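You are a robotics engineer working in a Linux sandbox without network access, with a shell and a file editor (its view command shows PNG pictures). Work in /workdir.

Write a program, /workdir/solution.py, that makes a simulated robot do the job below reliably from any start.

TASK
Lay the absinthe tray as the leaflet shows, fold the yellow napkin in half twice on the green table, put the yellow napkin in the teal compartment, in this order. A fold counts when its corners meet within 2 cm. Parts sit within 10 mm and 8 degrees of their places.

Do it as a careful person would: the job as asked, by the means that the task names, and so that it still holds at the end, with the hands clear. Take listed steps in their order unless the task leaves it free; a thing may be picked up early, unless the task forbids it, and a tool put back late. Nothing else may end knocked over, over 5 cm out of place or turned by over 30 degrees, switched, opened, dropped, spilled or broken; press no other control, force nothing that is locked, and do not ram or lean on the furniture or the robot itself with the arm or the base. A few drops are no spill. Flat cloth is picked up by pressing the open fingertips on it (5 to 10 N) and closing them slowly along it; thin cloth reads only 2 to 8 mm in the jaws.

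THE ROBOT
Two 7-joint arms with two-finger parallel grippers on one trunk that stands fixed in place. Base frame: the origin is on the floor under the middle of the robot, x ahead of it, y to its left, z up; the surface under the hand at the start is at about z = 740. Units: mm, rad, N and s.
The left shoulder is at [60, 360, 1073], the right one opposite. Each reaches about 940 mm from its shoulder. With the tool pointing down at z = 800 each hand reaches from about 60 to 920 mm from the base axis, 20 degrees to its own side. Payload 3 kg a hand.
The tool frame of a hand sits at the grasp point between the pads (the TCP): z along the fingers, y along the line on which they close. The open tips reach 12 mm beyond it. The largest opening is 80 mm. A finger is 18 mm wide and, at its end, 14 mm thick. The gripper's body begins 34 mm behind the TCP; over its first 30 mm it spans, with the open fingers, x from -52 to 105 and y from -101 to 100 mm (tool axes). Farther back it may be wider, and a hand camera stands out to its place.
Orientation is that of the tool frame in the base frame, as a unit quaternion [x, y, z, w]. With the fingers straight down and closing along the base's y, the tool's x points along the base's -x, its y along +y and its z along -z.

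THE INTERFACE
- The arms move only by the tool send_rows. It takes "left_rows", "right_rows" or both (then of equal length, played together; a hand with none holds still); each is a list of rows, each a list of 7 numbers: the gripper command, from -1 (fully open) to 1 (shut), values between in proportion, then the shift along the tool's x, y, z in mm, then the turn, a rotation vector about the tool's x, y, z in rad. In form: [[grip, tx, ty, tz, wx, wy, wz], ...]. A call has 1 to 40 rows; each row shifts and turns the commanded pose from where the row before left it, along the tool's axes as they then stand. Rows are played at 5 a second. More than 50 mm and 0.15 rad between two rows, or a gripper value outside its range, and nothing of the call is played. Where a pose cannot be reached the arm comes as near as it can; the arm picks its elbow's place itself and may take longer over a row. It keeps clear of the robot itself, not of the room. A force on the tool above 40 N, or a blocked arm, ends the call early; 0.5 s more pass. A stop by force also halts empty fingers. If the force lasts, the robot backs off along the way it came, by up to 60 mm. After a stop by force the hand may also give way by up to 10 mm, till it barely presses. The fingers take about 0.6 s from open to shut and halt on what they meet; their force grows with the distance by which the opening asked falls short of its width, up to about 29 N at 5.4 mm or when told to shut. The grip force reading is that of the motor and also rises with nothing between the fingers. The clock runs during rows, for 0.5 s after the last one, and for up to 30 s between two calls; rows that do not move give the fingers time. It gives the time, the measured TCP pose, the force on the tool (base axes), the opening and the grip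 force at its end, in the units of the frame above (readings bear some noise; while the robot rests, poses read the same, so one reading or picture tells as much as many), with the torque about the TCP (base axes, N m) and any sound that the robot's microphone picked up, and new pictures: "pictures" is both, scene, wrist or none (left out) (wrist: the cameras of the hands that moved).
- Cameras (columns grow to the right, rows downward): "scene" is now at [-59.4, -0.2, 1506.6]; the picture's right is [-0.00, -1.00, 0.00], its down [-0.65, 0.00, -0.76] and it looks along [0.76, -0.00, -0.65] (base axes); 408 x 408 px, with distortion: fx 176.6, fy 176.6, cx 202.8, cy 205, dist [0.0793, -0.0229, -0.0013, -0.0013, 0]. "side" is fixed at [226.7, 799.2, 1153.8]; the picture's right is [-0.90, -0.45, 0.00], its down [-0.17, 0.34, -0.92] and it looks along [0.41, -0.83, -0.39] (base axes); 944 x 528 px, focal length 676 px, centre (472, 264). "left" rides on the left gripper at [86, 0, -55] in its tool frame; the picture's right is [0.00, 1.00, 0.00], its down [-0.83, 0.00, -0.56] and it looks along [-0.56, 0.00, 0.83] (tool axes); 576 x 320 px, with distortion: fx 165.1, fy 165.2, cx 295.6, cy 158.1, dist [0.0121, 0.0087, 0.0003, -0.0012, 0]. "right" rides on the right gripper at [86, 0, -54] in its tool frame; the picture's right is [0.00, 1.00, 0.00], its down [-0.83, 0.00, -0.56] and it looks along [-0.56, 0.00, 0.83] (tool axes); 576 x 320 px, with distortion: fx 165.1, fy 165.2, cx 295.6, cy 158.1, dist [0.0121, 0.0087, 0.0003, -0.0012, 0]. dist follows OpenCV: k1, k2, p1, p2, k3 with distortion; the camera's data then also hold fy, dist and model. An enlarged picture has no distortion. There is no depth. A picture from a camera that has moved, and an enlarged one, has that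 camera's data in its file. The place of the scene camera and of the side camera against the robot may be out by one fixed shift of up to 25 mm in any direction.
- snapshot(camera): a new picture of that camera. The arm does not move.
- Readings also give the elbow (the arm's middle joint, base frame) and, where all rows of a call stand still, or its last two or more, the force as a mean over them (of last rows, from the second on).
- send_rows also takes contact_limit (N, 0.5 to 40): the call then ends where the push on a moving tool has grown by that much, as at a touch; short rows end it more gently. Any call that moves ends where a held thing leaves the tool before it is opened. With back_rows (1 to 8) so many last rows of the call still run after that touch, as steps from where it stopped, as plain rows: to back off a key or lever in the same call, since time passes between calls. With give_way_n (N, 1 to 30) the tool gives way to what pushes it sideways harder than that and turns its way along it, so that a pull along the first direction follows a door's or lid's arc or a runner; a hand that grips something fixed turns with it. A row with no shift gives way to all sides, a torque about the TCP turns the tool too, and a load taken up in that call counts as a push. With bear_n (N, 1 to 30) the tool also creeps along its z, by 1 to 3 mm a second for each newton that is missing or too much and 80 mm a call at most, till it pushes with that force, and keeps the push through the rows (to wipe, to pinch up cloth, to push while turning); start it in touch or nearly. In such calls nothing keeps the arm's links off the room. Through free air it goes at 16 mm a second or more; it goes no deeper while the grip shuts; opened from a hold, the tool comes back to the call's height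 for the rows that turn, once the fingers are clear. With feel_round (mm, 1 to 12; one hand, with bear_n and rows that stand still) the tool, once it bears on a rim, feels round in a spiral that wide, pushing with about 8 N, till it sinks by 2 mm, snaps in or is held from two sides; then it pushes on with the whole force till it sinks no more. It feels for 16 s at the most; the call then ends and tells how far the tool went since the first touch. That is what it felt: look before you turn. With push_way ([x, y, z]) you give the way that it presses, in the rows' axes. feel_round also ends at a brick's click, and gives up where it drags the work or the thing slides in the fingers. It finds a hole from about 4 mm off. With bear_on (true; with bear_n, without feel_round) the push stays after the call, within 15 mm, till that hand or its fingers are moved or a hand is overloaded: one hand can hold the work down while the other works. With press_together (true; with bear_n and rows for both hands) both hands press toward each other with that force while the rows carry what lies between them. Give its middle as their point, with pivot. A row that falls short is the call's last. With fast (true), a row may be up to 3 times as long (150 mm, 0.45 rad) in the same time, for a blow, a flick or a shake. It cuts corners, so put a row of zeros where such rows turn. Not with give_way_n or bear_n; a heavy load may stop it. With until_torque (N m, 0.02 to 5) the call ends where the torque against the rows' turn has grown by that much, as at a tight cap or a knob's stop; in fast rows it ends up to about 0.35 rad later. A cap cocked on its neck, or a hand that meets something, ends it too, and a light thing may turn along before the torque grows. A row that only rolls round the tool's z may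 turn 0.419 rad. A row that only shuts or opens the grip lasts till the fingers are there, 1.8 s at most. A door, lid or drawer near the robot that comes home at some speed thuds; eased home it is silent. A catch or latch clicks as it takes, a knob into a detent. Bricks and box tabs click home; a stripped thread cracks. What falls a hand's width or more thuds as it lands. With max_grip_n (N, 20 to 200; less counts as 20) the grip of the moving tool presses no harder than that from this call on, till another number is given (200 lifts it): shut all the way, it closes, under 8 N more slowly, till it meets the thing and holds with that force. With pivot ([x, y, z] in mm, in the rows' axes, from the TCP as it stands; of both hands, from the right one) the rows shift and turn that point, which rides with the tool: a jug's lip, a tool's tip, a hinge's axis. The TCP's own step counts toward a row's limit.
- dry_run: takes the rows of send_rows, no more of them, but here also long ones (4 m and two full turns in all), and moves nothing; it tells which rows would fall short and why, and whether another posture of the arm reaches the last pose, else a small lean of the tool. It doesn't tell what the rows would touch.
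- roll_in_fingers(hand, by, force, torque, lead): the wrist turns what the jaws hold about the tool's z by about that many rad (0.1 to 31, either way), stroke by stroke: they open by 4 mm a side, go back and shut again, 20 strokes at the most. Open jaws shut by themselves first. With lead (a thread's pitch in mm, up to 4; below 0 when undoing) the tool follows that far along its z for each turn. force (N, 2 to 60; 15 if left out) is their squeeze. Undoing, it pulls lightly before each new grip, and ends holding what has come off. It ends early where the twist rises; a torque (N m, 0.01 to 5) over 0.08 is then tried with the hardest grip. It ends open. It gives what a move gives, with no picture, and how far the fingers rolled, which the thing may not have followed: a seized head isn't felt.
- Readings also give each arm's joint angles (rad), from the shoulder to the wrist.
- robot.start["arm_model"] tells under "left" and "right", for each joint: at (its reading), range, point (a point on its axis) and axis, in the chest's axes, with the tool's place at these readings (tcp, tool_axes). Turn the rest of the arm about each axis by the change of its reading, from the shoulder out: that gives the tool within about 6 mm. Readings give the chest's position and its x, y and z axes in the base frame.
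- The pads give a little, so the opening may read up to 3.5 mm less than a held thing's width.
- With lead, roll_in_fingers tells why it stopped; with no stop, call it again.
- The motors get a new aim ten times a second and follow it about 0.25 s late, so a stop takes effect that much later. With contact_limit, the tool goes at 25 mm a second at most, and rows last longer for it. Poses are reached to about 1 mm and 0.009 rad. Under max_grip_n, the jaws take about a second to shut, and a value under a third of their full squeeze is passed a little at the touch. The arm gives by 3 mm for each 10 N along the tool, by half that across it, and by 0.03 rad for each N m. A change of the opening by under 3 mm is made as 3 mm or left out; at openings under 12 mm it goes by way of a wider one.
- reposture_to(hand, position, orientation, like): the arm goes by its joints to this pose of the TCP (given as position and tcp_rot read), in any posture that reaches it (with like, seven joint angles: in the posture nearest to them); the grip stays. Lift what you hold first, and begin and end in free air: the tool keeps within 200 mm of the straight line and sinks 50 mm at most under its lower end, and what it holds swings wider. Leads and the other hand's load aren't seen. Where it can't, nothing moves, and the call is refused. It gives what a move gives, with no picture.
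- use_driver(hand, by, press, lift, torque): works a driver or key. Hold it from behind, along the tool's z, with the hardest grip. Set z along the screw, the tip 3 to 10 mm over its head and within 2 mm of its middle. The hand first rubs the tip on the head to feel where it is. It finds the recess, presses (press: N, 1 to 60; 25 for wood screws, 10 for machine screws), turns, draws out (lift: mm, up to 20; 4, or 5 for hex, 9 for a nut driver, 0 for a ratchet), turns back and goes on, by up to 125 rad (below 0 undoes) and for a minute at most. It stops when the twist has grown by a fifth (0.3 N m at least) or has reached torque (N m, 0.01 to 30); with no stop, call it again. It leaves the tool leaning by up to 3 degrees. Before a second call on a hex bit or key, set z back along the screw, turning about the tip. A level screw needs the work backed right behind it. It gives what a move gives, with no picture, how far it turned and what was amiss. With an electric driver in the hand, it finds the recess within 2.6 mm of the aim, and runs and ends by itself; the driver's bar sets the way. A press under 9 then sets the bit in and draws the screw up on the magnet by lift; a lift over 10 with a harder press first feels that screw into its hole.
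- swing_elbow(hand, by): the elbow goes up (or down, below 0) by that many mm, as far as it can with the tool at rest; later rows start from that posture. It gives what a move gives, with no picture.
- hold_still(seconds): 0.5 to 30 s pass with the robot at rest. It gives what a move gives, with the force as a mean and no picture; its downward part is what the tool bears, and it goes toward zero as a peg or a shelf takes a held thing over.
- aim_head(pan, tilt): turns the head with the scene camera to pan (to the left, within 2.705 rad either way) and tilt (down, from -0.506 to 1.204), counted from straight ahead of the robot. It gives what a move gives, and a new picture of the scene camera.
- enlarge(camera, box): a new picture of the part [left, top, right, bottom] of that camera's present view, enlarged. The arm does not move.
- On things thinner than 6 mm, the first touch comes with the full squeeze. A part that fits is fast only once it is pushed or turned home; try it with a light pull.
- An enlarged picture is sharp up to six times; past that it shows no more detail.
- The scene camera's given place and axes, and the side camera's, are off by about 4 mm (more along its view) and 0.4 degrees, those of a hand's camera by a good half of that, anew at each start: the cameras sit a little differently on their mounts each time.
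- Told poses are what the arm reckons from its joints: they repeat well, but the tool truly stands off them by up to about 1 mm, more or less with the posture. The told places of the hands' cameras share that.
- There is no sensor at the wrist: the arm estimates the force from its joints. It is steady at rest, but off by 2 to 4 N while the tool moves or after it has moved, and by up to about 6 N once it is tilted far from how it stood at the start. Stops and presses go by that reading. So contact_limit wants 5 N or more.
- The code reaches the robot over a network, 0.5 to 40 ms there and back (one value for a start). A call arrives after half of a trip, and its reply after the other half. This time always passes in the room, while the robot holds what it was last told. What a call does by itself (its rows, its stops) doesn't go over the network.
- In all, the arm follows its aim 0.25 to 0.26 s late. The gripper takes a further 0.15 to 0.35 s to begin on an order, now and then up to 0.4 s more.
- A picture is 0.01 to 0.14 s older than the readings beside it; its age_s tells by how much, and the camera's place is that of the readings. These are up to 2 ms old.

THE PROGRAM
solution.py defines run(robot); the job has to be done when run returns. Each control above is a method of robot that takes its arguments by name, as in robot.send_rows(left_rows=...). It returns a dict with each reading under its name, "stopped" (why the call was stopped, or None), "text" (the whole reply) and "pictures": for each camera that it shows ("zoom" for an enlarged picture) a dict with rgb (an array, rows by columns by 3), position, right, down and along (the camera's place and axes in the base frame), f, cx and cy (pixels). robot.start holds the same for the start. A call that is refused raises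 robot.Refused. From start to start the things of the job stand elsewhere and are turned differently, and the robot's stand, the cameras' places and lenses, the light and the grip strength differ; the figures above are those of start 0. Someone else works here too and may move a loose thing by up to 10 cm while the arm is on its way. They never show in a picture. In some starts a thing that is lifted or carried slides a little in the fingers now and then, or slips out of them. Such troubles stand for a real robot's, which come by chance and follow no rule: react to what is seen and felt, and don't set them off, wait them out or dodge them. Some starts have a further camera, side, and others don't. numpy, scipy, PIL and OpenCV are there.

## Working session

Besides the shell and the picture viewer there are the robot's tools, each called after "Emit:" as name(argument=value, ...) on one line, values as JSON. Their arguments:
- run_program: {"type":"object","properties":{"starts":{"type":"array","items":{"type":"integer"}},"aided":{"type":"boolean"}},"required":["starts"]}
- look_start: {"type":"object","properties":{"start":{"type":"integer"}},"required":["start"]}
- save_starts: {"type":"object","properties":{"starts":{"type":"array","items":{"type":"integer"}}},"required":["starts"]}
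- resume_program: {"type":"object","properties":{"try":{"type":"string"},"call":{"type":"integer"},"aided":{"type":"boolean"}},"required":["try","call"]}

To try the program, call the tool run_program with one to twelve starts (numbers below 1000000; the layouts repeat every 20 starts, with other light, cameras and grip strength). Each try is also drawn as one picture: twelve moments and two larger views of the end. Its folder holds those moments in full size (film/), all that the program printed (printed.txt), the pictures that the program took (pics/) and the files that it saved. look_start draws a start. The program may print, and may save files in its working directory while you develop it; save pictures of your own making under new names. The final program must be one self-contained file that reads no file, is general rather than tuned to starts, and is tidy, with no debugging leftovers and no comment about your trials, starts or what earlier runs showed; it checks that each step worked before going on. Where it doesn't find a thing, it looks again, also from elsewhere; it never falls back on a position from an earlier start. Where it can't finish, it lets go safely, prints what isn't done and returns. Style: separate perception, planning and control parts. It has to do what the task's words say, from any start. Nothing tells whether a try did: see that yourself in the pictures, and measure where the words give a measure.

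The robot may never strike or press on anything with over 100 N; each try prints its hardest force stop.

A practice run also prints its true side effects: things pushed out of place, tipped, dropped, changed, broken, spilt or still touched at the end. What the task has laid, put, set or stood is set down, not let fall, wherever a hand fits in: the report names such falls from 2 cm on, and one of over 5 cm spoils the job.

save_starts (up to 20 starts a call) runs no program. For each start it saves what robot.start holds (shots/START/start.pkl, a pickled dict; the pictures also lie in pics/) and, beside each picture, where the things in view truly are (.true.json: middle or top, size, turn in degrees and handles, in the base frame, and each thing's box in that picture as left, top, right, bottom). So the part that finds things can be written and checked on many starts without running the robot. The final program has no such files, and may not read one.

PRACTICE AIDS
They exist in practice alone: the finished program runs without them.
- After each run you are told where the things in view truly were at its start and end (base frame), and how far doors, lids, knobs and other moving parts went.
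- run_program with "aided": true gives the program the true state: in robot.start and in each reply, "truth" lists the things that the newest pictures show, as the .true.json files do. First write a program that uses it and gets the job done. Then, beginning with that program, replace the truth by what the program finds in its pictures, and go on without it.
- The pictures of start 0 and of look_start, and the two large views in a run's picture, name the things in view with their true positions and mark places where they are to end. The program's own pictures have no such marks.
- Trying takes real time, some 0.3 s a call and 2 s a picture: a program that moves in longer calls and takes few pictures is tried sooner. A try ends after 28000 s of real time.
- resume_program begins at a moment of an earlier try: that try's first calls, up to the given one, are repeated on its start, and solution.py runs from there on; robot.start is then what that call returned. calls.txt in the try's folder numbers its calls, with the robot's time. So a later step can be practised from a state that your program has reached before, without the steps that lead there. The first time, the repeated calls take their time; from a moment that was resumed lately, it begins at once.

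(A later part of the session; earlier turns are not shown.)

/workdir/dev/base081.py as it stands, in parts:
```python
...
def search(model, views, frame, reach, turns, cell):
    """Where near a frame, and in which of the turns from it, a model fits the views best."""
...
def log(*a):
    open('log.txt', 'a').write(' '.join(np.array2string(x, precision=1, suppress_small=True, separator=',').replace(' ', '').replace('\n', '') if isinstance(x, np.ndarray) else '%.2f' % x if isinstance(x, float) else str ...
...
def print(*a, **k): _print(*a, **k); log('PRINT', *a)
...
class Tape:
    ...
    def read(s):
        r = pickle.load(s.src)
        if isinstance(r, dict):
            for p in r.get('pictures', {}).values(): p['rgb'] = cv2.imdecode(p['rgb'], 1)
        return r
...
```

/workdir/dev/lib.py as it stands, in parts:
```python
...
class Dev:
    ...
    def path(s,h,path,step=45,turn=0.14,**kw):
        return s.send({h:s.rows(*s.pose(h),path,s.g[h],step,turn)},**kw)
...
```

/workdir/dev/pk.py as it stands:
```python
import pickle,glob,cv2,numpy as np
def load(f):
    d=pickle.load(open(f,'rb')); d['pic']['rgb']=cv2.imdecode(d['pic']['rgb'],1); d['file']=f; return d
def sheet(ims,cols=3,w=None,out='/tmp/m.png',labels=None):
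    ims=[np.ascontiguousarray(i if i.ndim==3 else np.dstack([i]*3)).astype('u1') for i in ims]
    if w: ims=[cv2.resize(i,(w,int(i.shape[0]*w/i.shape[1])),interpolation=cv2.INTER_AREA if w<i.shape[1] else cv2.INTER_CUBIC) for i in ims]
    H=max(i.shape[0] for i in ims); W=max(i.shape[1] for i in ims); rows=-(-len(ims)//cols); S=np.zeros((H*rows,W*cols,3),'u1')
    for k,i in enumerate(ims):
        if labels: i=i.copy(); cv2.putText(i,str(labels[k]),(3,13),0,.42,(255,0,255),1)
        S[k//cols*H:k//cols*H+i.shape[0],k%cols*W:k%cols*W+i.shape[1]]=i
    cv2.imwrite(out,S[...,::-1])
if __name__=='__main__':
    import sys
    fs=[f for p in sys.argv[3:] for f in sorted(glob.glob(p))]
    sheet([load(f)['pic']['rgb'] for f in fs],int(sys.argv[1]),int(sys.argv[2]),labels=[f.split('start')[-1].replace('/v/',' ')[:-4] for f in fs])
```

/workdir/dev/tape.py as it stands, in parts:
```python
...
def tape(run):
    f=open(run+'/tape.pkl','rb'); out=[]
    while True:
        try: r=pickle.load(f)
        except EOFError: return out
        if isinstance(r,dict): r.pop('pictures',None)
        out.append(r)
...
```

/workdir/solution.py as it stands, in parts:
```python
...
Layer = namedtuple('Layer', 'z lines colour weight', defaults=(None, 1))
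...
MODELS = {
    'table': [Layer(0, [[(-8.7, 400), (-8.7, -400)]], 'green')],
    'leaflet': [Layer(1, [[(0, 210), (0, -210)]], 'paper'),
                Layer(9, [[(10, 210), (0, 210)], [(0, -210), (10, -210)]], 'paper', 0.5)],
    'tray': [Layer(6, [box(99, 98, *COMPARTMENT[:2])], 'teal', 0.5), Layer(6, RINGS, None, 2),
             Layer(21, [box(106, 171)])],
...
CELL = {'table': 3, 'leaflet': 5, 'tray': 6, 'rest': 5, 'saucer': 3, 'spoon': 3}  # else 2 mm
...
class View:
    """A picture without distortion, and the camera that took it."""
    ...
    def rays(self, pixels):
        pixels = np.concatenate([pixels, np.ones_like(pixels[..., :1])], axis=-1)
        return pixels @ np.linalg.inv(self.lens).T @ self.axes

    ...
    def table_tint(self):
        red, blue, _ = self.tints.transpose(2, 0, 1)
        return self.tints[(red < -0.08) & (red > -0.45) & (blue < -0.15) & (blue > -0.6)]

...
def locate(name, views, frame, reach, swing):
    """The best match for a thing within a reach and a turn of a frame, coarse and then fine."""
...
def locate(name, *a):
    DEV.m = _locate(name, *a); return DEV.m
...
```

View /tmp/m.png

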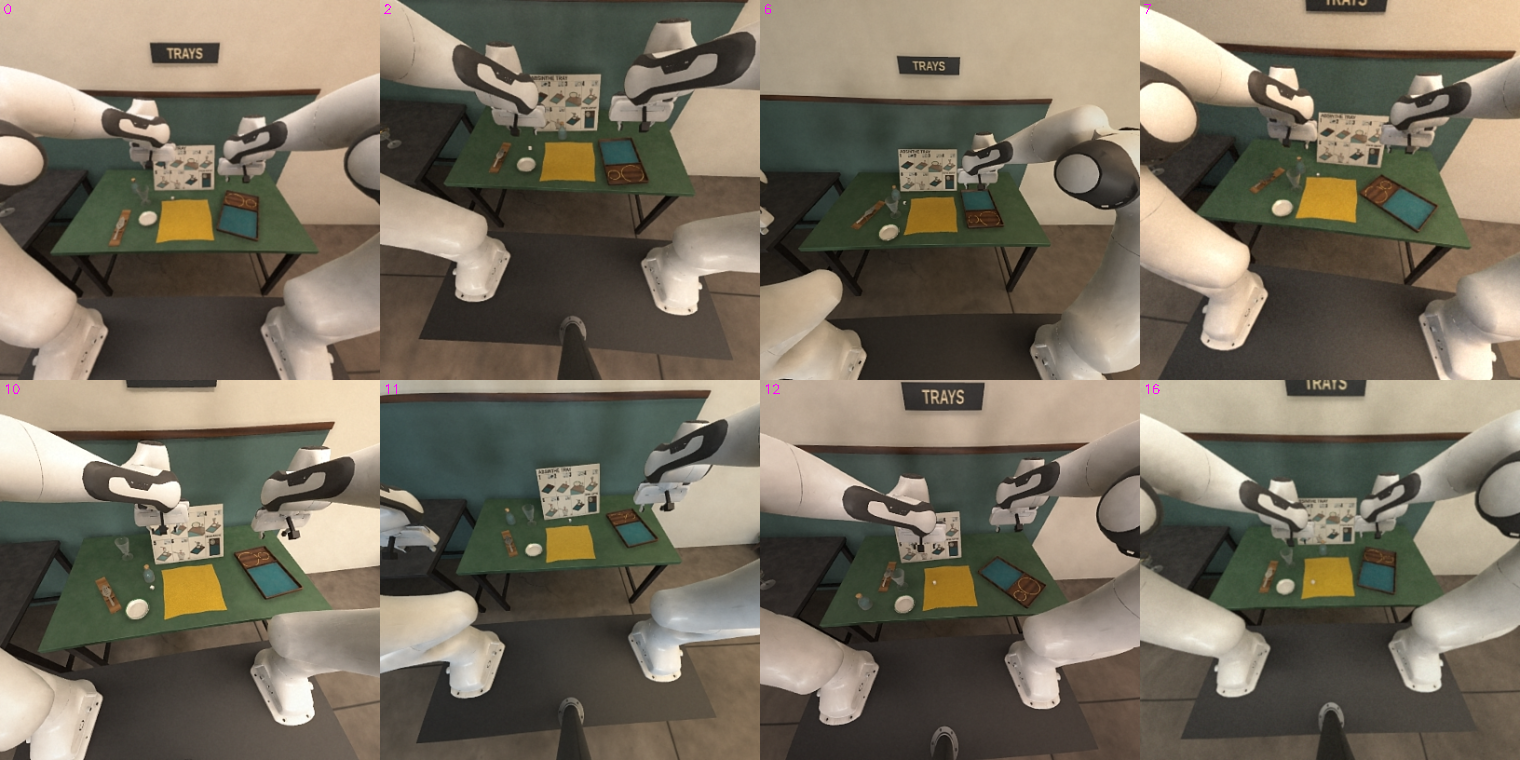

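```bash
cd /workdir; cat > dev/t_sp2.py <<'E'
import glob,pickle,re,os,numpy as np
for r in sorted(glob.glob('runs/0[4-8]*')):
    if not os.path.exists(r+'/tape.pkl') or not os.path.exists(r+'/log.txt'): continue
    L=open(r+'/log.txt').read().split('\n')
    if not any('LAID spoon' in l or 'OFF spoon' in l for l in L): continue
    f=open(r+'/tape.pkl','rb'); T=[]
    try:
        while True:
            x=pickle.load(f); T.append({k:v for k,v in x.items() if 'opening' in k or 'finger' in k} if isinstance(x,dict) else {})
    except EOFError: pass
    plan=None; first=True
    for l in L:
        if l.startswith('PLAN spoon'): plan=l; hand=l.split()[2]; n0=int(l.split('#')[-1])
        if re.match('(LAID|OFF) spoon',l):
            n1=int(l.split('#')[-1]); o=[(t.get(hand+'_opening'),t.get(hand+'_finger_force')) for t in T[n0:n1]]
            o=[x for x in o if x[0] and x[0]<16]
            print(r[5:],hand,'handover' if any('PLAN spoon left' in m for m in L) and hand=='right' else '',re.search(r'pitch \S+',plan)[0],[x[0] for x in o][:9],o[0][1] if o else '',l.split('true')[1].split()[0])
E
python3 dev/t_sp2.py | cut -c1-170
```

```text
066_start426 right handover pitch 0 [9.0, 9.0, 9.0, 9.0, 9.0, 9.0, 9.0, 9.0] 28.4 [-0.,-3.3,0.,1.]
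066_start427 left  pitch 0 [9.1, 9.1, 9.1, 9.1, 9.1] 34.0 [0.2,-3.3,0.,0.]
066_start428 right handover pitch 0 [8.7, 8.7, 8.7, 8.7, 8.7] 39.8 [2.3,8.1,0.,-1.]
066_start429 right handover pitch 0 [8.7, 8.7, 8.7, 8.7, 8.7, 8.7] 43.9 [0.8,-1.8,0.,0.]
066_start430 right  pitch 0 [9.3, 9.3, 9.3, 9.3, 9.3, 9.3] 23.2 [-1.6,0.9,0.,-0.]
066_start431 right handover pitch -10 [9.0, 9.0, 9.0, 9.0, 9.0] 29.6 [0.6,0.3,0.,-1.]
066_start432 right  pitch -28 [9.5, 9.5, 9.5, 9.5, 9.5, 9.5, 9.5, 9.5, 9.5] 19.5 [-2.6,1.,0.,0.]
066_start433 right handover pitch 0 [9.1, 9.1, 9.1, 9.1, 9.1] 20.0 [0.,-2.7,0.,-1.]
066_start434 right  pitch -10 [9.1, 9.1, 8.9, 8.9, 8.9, 8.9] 35.9 [0.5,1.6,0.,1.]
066_start435 right handover pitch 10 [8.6, 8.6, 8.6, 8.6, 8.6, 8.6, 8.6] 37.2 [-2.,-1.5,0.,0.]
066_start436 right  pitch -20 [9.4, 9.4, 9.4, 9.4, 9.4] 28.8 [1.1,-1.5,0.,1.]
066_start437 left  pitch 10 [8.7, 8.7, 8.7, 8.7, 8.7] 28.1 [-0.9,-1.7,0.,0.]
067_start436 right  pitch -20 [9.4, 9.4, 9.4, 9.4, 9.4] 28.8 [1.1,-1.5,0.,1.]
081_start742 left  pitch 28 [9.0, 9.0, 9.0, 9.0, 9.0] 31.0 [0.6,-3.2,0.,0.]
081_start743 right handover pitch 0 [9.0, 9.0, 9.0, 9.0, 9.0, 9.0, 9.0] 24.9 [1.1,-4.2,0.,1.]
081_start746 right handover pitch 0 [9.0, 9.0, 9.0, 9.0, 9.0, 9.0, 8.8] 29.6 [-3.,-2.1,0.,0.]
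081_start748 right handover pitch 0 [8.8, 8.8, 8.8, 8.8, 8.8] 43.7 [-1.4,0.4,0.,0.]
081_start750 right  pitch 0 [9.3, 9.3, 9.3, 9.3, 9.3, 9.3] 20.7 [0.2,-0.4,0.,-0.]
081_start751 right handover pitch -10 [9.0, 9.0, 9.0, 9.0, 9.0] 30.6 [1.5,0.1,0.,0.]
081_start753 right handover pitch 0 [9.0, 9.0, 9.0, 9.0, 9.0] 28.6 [-3.1,-0.8,0.,0.]
081_start755 right handover pitch 10 [8.4, 8.4, 8.4, 8.4, 8.4] 24.0 [11.4,-1.,0.,0.]
081_start756 right  pitch -20 [9.3, 9.3, 9.3, 9.3, 9.3, 9.3] 38.0 [0.8,-0.5,0.,0.]
081_start757 left  pitch 10 [9.0, 9.0, 8.7, 8.7, 8.7] 26.0 [-0.1,-0.4,0.,0.]
082_start742 left  pitch 28 [9.0, 9.0, 9.0, 9.0, 9.0] 31.0 [0.6,-3.2,0.,0.]
```

```bash
cd /workdir; for s in 742 756 743 750 757 748 753; do echo == $s $(grep LANE runs/081_start$s/log.txt | cut -c1-14); grep -hE 'NAP (push|over|folded|clamp|diag)' runs/081_start$s/log.txt | sed -n '3,$p' | sed 's/S [0-9.]* \[\[[^ ]*\]\]//; s/NAP //; s/ #.*//; s/ F \[.*//' | cut -c1-100; done
```

```text
== 742 LANE F 416.48
folded  way -7 B 
push hand [796.5,119.2] true tip 571.00 seen [561.3,126.2] expected [571.8,147.2]
push hand [586.9,145.3] true tip 398.00 seen [390.4,102.3] expected [383.4,171.]
folded  way 6 B 
over  hang 20 y 124
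folded  way 6 B 
push hand [622.2,148.8] true tip 399.00 seen [387.5,101.9] expected [399.5,123.9]
push hand [585.,144.] true tip 398.00 seen [386.4,101.1] expected [383.4,122.1]
push hand [569.6,142.2] true tip 385.00 seen [372.4,100.] expected [383.4,121.4]
folded  way 6 B 
over  hang 27 y 125
clamp True 6.10 lean 27
diagonal 6.0 off -0.3
== 756 LANE F 269.75
folded  way -6 B 
push hand [640.1,77.6] true tip 416.00 seen [405.8,108.8] expected [417.8,100.3]
push hand [436.4,99.2] true tip 264.00 seen [256.5,152.4] expected [232.5,118.6]
folded  way -15 B 
over  hang 4 y 145
folded  way -15 B 
push hand [480.5,85.5] true tip 264.00 seen [254.6,150.9] expected [267.6,142.4]
push hand [426.,100.5] true tip 254.00 seen [243.5,158.1] expected [234.,151.4]
push hand [404.2,105.5] true tip 234.00 seen [225.,168.8] expected [234.,155.6]
push hand [400.2,107.4] true tip 231.00 seen [221.,169.6] expected [234.,161.4]
folded  way -19 B 
over  hang 29 y 166
clamp True 4.90 lean 22
diagonal -20.5 off 0.1
== 743 LANE F 369.93
folded  way -4 B 
push hand [719.,67.3] true tip 495.00 seen [510.4,63.9] expected [497.4,83.7]
push hand [534.6,81.5] true tip 363.00 seen [377.9,105.4] expected [332.9,95.6]
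folded  way -15 B 
over  hang 3 y 127
folded  way -14 B 
push hand [579.1,69.6] true tip 365.00 seen [376.,105.] expected [368.,123.5]
push hand [525.4,84.1] true tip 352.00 seen [363.9,111.] expected [333.4,132.3]
push hand [502.3,88.8] true tip 332.00 seen [342.4,122.5] expected [333.4,135.3]
folded  way -17 B 
over  hang 34 y 143
clamp True 7.00 lean 27
diagonal -19.4 off -0.8
== 750 LANE F 277.88
folded  way -3 B 
push hand [601.5,87.4] true tip 377.00 seen [377.,104.6] expected [378.5,100.3]
push hand [436.2,96.8] true tip 263.00 seen [265.3,138.9] expected [233.8,108.9]
folded  way -12 B 
over  hang 5 y 136
folded  way -13 B 
push hand [481.,86.9] true tip 263.00 seen [263.3,137.9] expected [266.8,134.4]
push hand [426.4,98.2] true tip 252.00 seen [251.3,147.8] expected [233.8,141.8]
push hand [406.7,102.8] true tip 235.00 seen [234.3,157.5] expected [233.8,149.]
push hand [402.4,104.2] true tip 232.00 seen [230.8,158.] expected [233.8,155.]
folded  way -15 B 
over  hang 36 y 154
clamp True 6.90 lean 22
diagonal -18.3 off 1.8
== 757 LANE F 420.22
folded  way -5 B 
push hand [791.2,164.3] true tip 566.00 seen [547.6,206.5] expected [568.6,184.7]
push hand [583.9,182.2] true tip 401.00 seen [384.4,158.5] expected [382.9,201.8]
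folded  way 14 B 
over  hang 17 y 138
folded  way 14 B 
push hand [619.3,190.8] true tip 401.00 seen [381.6,157.3] expected [405.1,137.3]
push hand [575.7,179.5] true tip 397.00 seen [376.9,154.1] expected [382.9,131.8]
push hand [559.8,175.4] true tip 383.00 seen [361.9,149.5] expected [382.9,129.7]
folded  way 15 B 
over  hang 31 y 133
clamp True 3.50 lean 27
diagonal 15.7 off -2.3
== 748 LANE F 470.31
folded  way -4 B 
push hand [787.1,138.8] true tip 563.00 seen [569.2,133.6] expected [566.2,151.6]
push hand [636.,146.2] true tip 448.00 seen [453.9,116.1] expected [433.9,159.9]
push hand [617.7,148.1] true tip 430.00 seen [433.4,113.9] expected [433.9,135.2]
folded  way 6 B 
over  hang 37 y 131
clamp True 3.30 lean 27
diagonal 4.9 off -1.0
== 753 LANE F 371.02
folded  way -4 B 
push hand [738.8,82.6] true tip 513.00 seen [531.8,84.6] expected [516.3,100.4]
push hand [534.2,98.2] true tip 353.00 seen [372.5,99.] expected [333.5,114.5]
push hand [509.8,100.6] true tip 329.00 seen [347.5,102.4] expected [333.5,116.6]
folded  way -6 B 
over  hang 30 y 120
clamp True 3.20 lean 27
diagonal -6.5 off -2.8
```

```bash
cd /workdir; cat dev/t_head2.py | head -30; cat dev/off.py | head -40
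```

```text
import sys,re; sys.path[:0]=['/workdir/dev']
from pv import *
R=[]
def hv(d,place=None,tint=None):
    v=View(d['pic'],d['pic']['position'] if place is None else d['pic']['position']+place,picture_axes(d['pic'])); v.tints-=np.median(v.table_tint(),axis=0) if tint is None else tint; return v
for r in sorted(glob.glob('/workdir/runs/06[24]*')):
    D=[load(f) for f in sorted(glob.glob(r+'/v/*.pkl'))]; d=[d for d in D if d['tag']=='strip'][0]; T=d['truth']['napkin']
    c=T[0]+T[3]-T[1]-T[2]; F=np.array([*T.mean(0)[:2],741,bearing(c)-math.pi/2]); v=hv(d); O=napkin_outline([v],placed(F,(75,0,1)),250); K=corners_of(O,F[3]); L=seen_from(F,T)
    k=(L[:,1].max()-L[:,1].min()-2.5)/distance(K[0],K[1]); shift=F[:3]+(v.place-K[:2].mean(0))*k-v.place
    m=re.findall(r'LANE F \S+ \[(\S+),(\S+)\]',open(r+'/log.txt').read())
    if len(m)<2: continue
    end=np.array([*map(float,m[1]),742,45*DEG]); n=0
    for d in D:
        if d['tag'][:3]=='lay':
            T=seen_from(end,d['truth']['napkin']); O=seen_from(end,napkin_outline([hv(d,shift)],placed(end,(-90,0,0)),170)); n+=1
            R.append(dict(tag=d['tag'],run=r[-3:],n=n,T=T,O=O,file=d['file'],shift=shift,end=end))
pickle.dump(R,open('/tmp/R.pkl','wb'))
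import numpy as np, json, cv2, glob
def load(f):
    f=sorted(glob.glob(f if f.startswith('/') else '/workdir/runs/'+f))[-1]
    d=json.load(open(f[:-4]+'.json')); d={k:(np.array(v) if isinstance(v,list) else v) for k,v in d.items()}
    d['rgb']=cv2.imread(f)[:,:,::-1].copy(); return d
def proj(c,P):
    q=(np.asarray(P,float)-c['position'])@np.array([c['right'],c['down'],c['along']]).T
    x,y=q[...,0]/q[...,2],q[...,1]/q[...,2]
    if 'dist' in c:
        k1,k2,p1,p2,k3=c['dist']; r=x*x+y*y; s=1+k1*r+k2*r*r
        x,y=x*s+2*p1*x*y+p2*(r+2*x*x),y*s+p1*(r+2*y*y)+2*p2*x*y
    return np.stack([c['cx']+c['f']*x,c['cy']+c.get('fy',c['f'])*y],-1)
def plane(c,o,ex,ey,w,h,res,grid=10):
    u,v=np.meshgrid((np.arange(int(w/res))+.5)*res-w/2,(np.arange(int(h/res))+.5)*res-h/2)
    P=np.asarray(o,float)+u[...,None]*np.asarray(ex,float)+v[...,None]*np.asarray(ey,float)
    m=(proj(c,P)-.5).astype('f4'); im=cv2.remap(c['rgb'],m[...,0],m[...,1],cv2.INTER_CUBIC)
    if grid:
        ov=im.copy()
        for a in np.arange(-(w//2//grid)*grid,w/2,grid):
            x=int((a+w/2)/res); cv2.line(ov,(x,0),(x,im.shape[0]),(0,255,255) if a else (255,0,0),1); cv2.putText(im,str(int(a)),(x+1,10),0,.35,(255,255,0))
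        for a in np.arange(-(h//2//grid)*grid,h/2,grid):
            y=int((a+h/2)/res); cv2.line(ov,(0,y),(im.shape[1],y),(0,255,255) if a else (255,0,0),1); cv2.putText(im,str(int(a)),(0,y-1),0,.35,(255,255,0))
        im=cv2.addWeighted(im,.75,ov,.25,0)
    return im
def save(im,f='/tmp/m.png'): cv2.imwrite(f,im[:,:,::-1])
def stack(ims,ax=1):
    n=max(i.shape[1-ax] for i in ims)
    return np.concatenate([np.pad(i,((0,n-i.shape[0]),(0,0),(0,0)) if ax==1 else ((0,0),(0,n-i.shape[1]),(0,0))) for i in ims],ax)
```

```bash
cd /workdir; cat dev/pv.py; cat > dev/t_edge.py <<'E'
import sys; sys.path[:0]=['/workdir','/workdir/dev']
from solution import *
import glob; from pk import load
MODELS['edge']=[Layer(0,[[(-8.7,50),(-8.7,-50)]],'green')]; CELL['edge']=2
for r in sorted(glob.glob('/workdir/runs/081*'))+sorted(glob.glob('/workdir/runs/079*')):
    out=[]
    for f in sorted(glob.glob(r+'/v/*edge*')):
        d=load(f); p=d['pic']; v=View(p,p['position'],np.array([p['right'],p['down'],p['along']])); v.tints-=np.median(v.table_tint(),axis=0)
        F=d['truth']['table'][0]; H,W=v.clear.shape; ray=v.rays(np.array([W/2,H/2.])); y=(v.place+ray*(740-v.place[2])/ray[2])[1]
        m=locate('edge',[v],np.array([d['scene']['table'][0],y,740,0]),(20,0),0); out.append('%.2f/%.1f'%(m.fit,m.frame[0]-F))
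    print(r[-3:],*out)
E
python3 dev/t_edge.py
```

```text
import sys, glob, pickle, numpy as np, cv2
sys.path.insert(0,'/workdir/dev')
from pk import load, sheet
exec(''.join(open(f).read() for f in sorted(glob.glob('/workdir/src/[0-3]*.py'))))
np.set_printoptions(precision=2,suppress=True,linewidth=180)
class FArms:
    def __init__(s,d): s.d=d
    def pose(s,h): return s.d['pose']
    def opening(s,h): return s.d['opening']
class FRobot:
    def __init__(s,d): s.start={'pictures':{d['hand']:d['pic']}}
_cams={}
def cams(run):
    if run not in _cams:
        ds=[load(f) for f in sorted(glob.glob(run+'/v/*survey*'))[:8]]; out={}
        for h in HANDS:
            mine=[d for d in ds if d['hand']==h]
            c=HandCamera(FRobot(mine[0]),FArms(mine[0]),h); c.calibrate([d['pic'] for d in mine[1:]]); out[h]=c
        _cams[run]=out
    return _cams[run]
def getview(f):
    d=load(f); run=f.split('/v/')[0]
    if d['hand']=='scene':
        c=Camera(FRobot(d),'scene'); f0=load(sorted(glob.glob(run+'/v/*tips*'))[0]); c.balance([c.view(f0['pic'])]); return d,c.view(d['pic'])
    return d,cams(run)[d['hand']].view(d['pic'],(d['pose'],d['opening']))
def draw(d,v,name,frame,col=(255,0,0),im=None):
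    im=d['pic']['rgb'].copy() if im is None else im
    for L in MODELS[name]:
        for line in L.lines: cv2.polylines(im,[np.clip(v.pixels(placed(frame,[(x,y,L.z) for x,y in line]))*8,-1e5,1e5).astype('i4')],False,col,1,cv2.LINE_AA,3)
    return im
742 0.99/-1.9 0.86/0.5 0.70/0.3 0.71/0.2
743 0.98/3.0 0.93/-1.4 0.98/-1.6 0.39/-2.2
746 0.00/-11.4 1.00/-2.3 0.66/-4.6
748 0.97/-0.5 0.97/0.6 0.60/-0.9
750 0.51/6.8 0.86/-1.5 0.99/0.9 0.37/0.6
751 0.00/7.2 0.20/-45.0 0.94/1.6 0.96/1.7
752
753 0.98/4.3 0.83/1.4 0.57/-4.3
755
756 0.99/-3.0 0.89/-0.8 0.97/1.4 0.48/1.1
757 1.00/-0.3 0.99/-0.1 0.92/-3.2 0.72/-0.7 0.71/-0.7
758
664 0.99/0.3 0.94/2.8 0.53/-1.3
665 0.00/-4.2 0.98/-0.8 0.75/-0.1 0.70/-0.1
679 0.98/-1.1 0.95/0.3 0.53/-0.7
681 1.00/-3.2 0.90/-0.7 0.49/-0.9
684 0.96/-2.0 0.93/-1.0 0.96/-1.2 0.51/-1.5 0.31/-1.4
699 0.50/-3.0 0.93/-0.6 0.73/-2.9 0.65/-3.1
```

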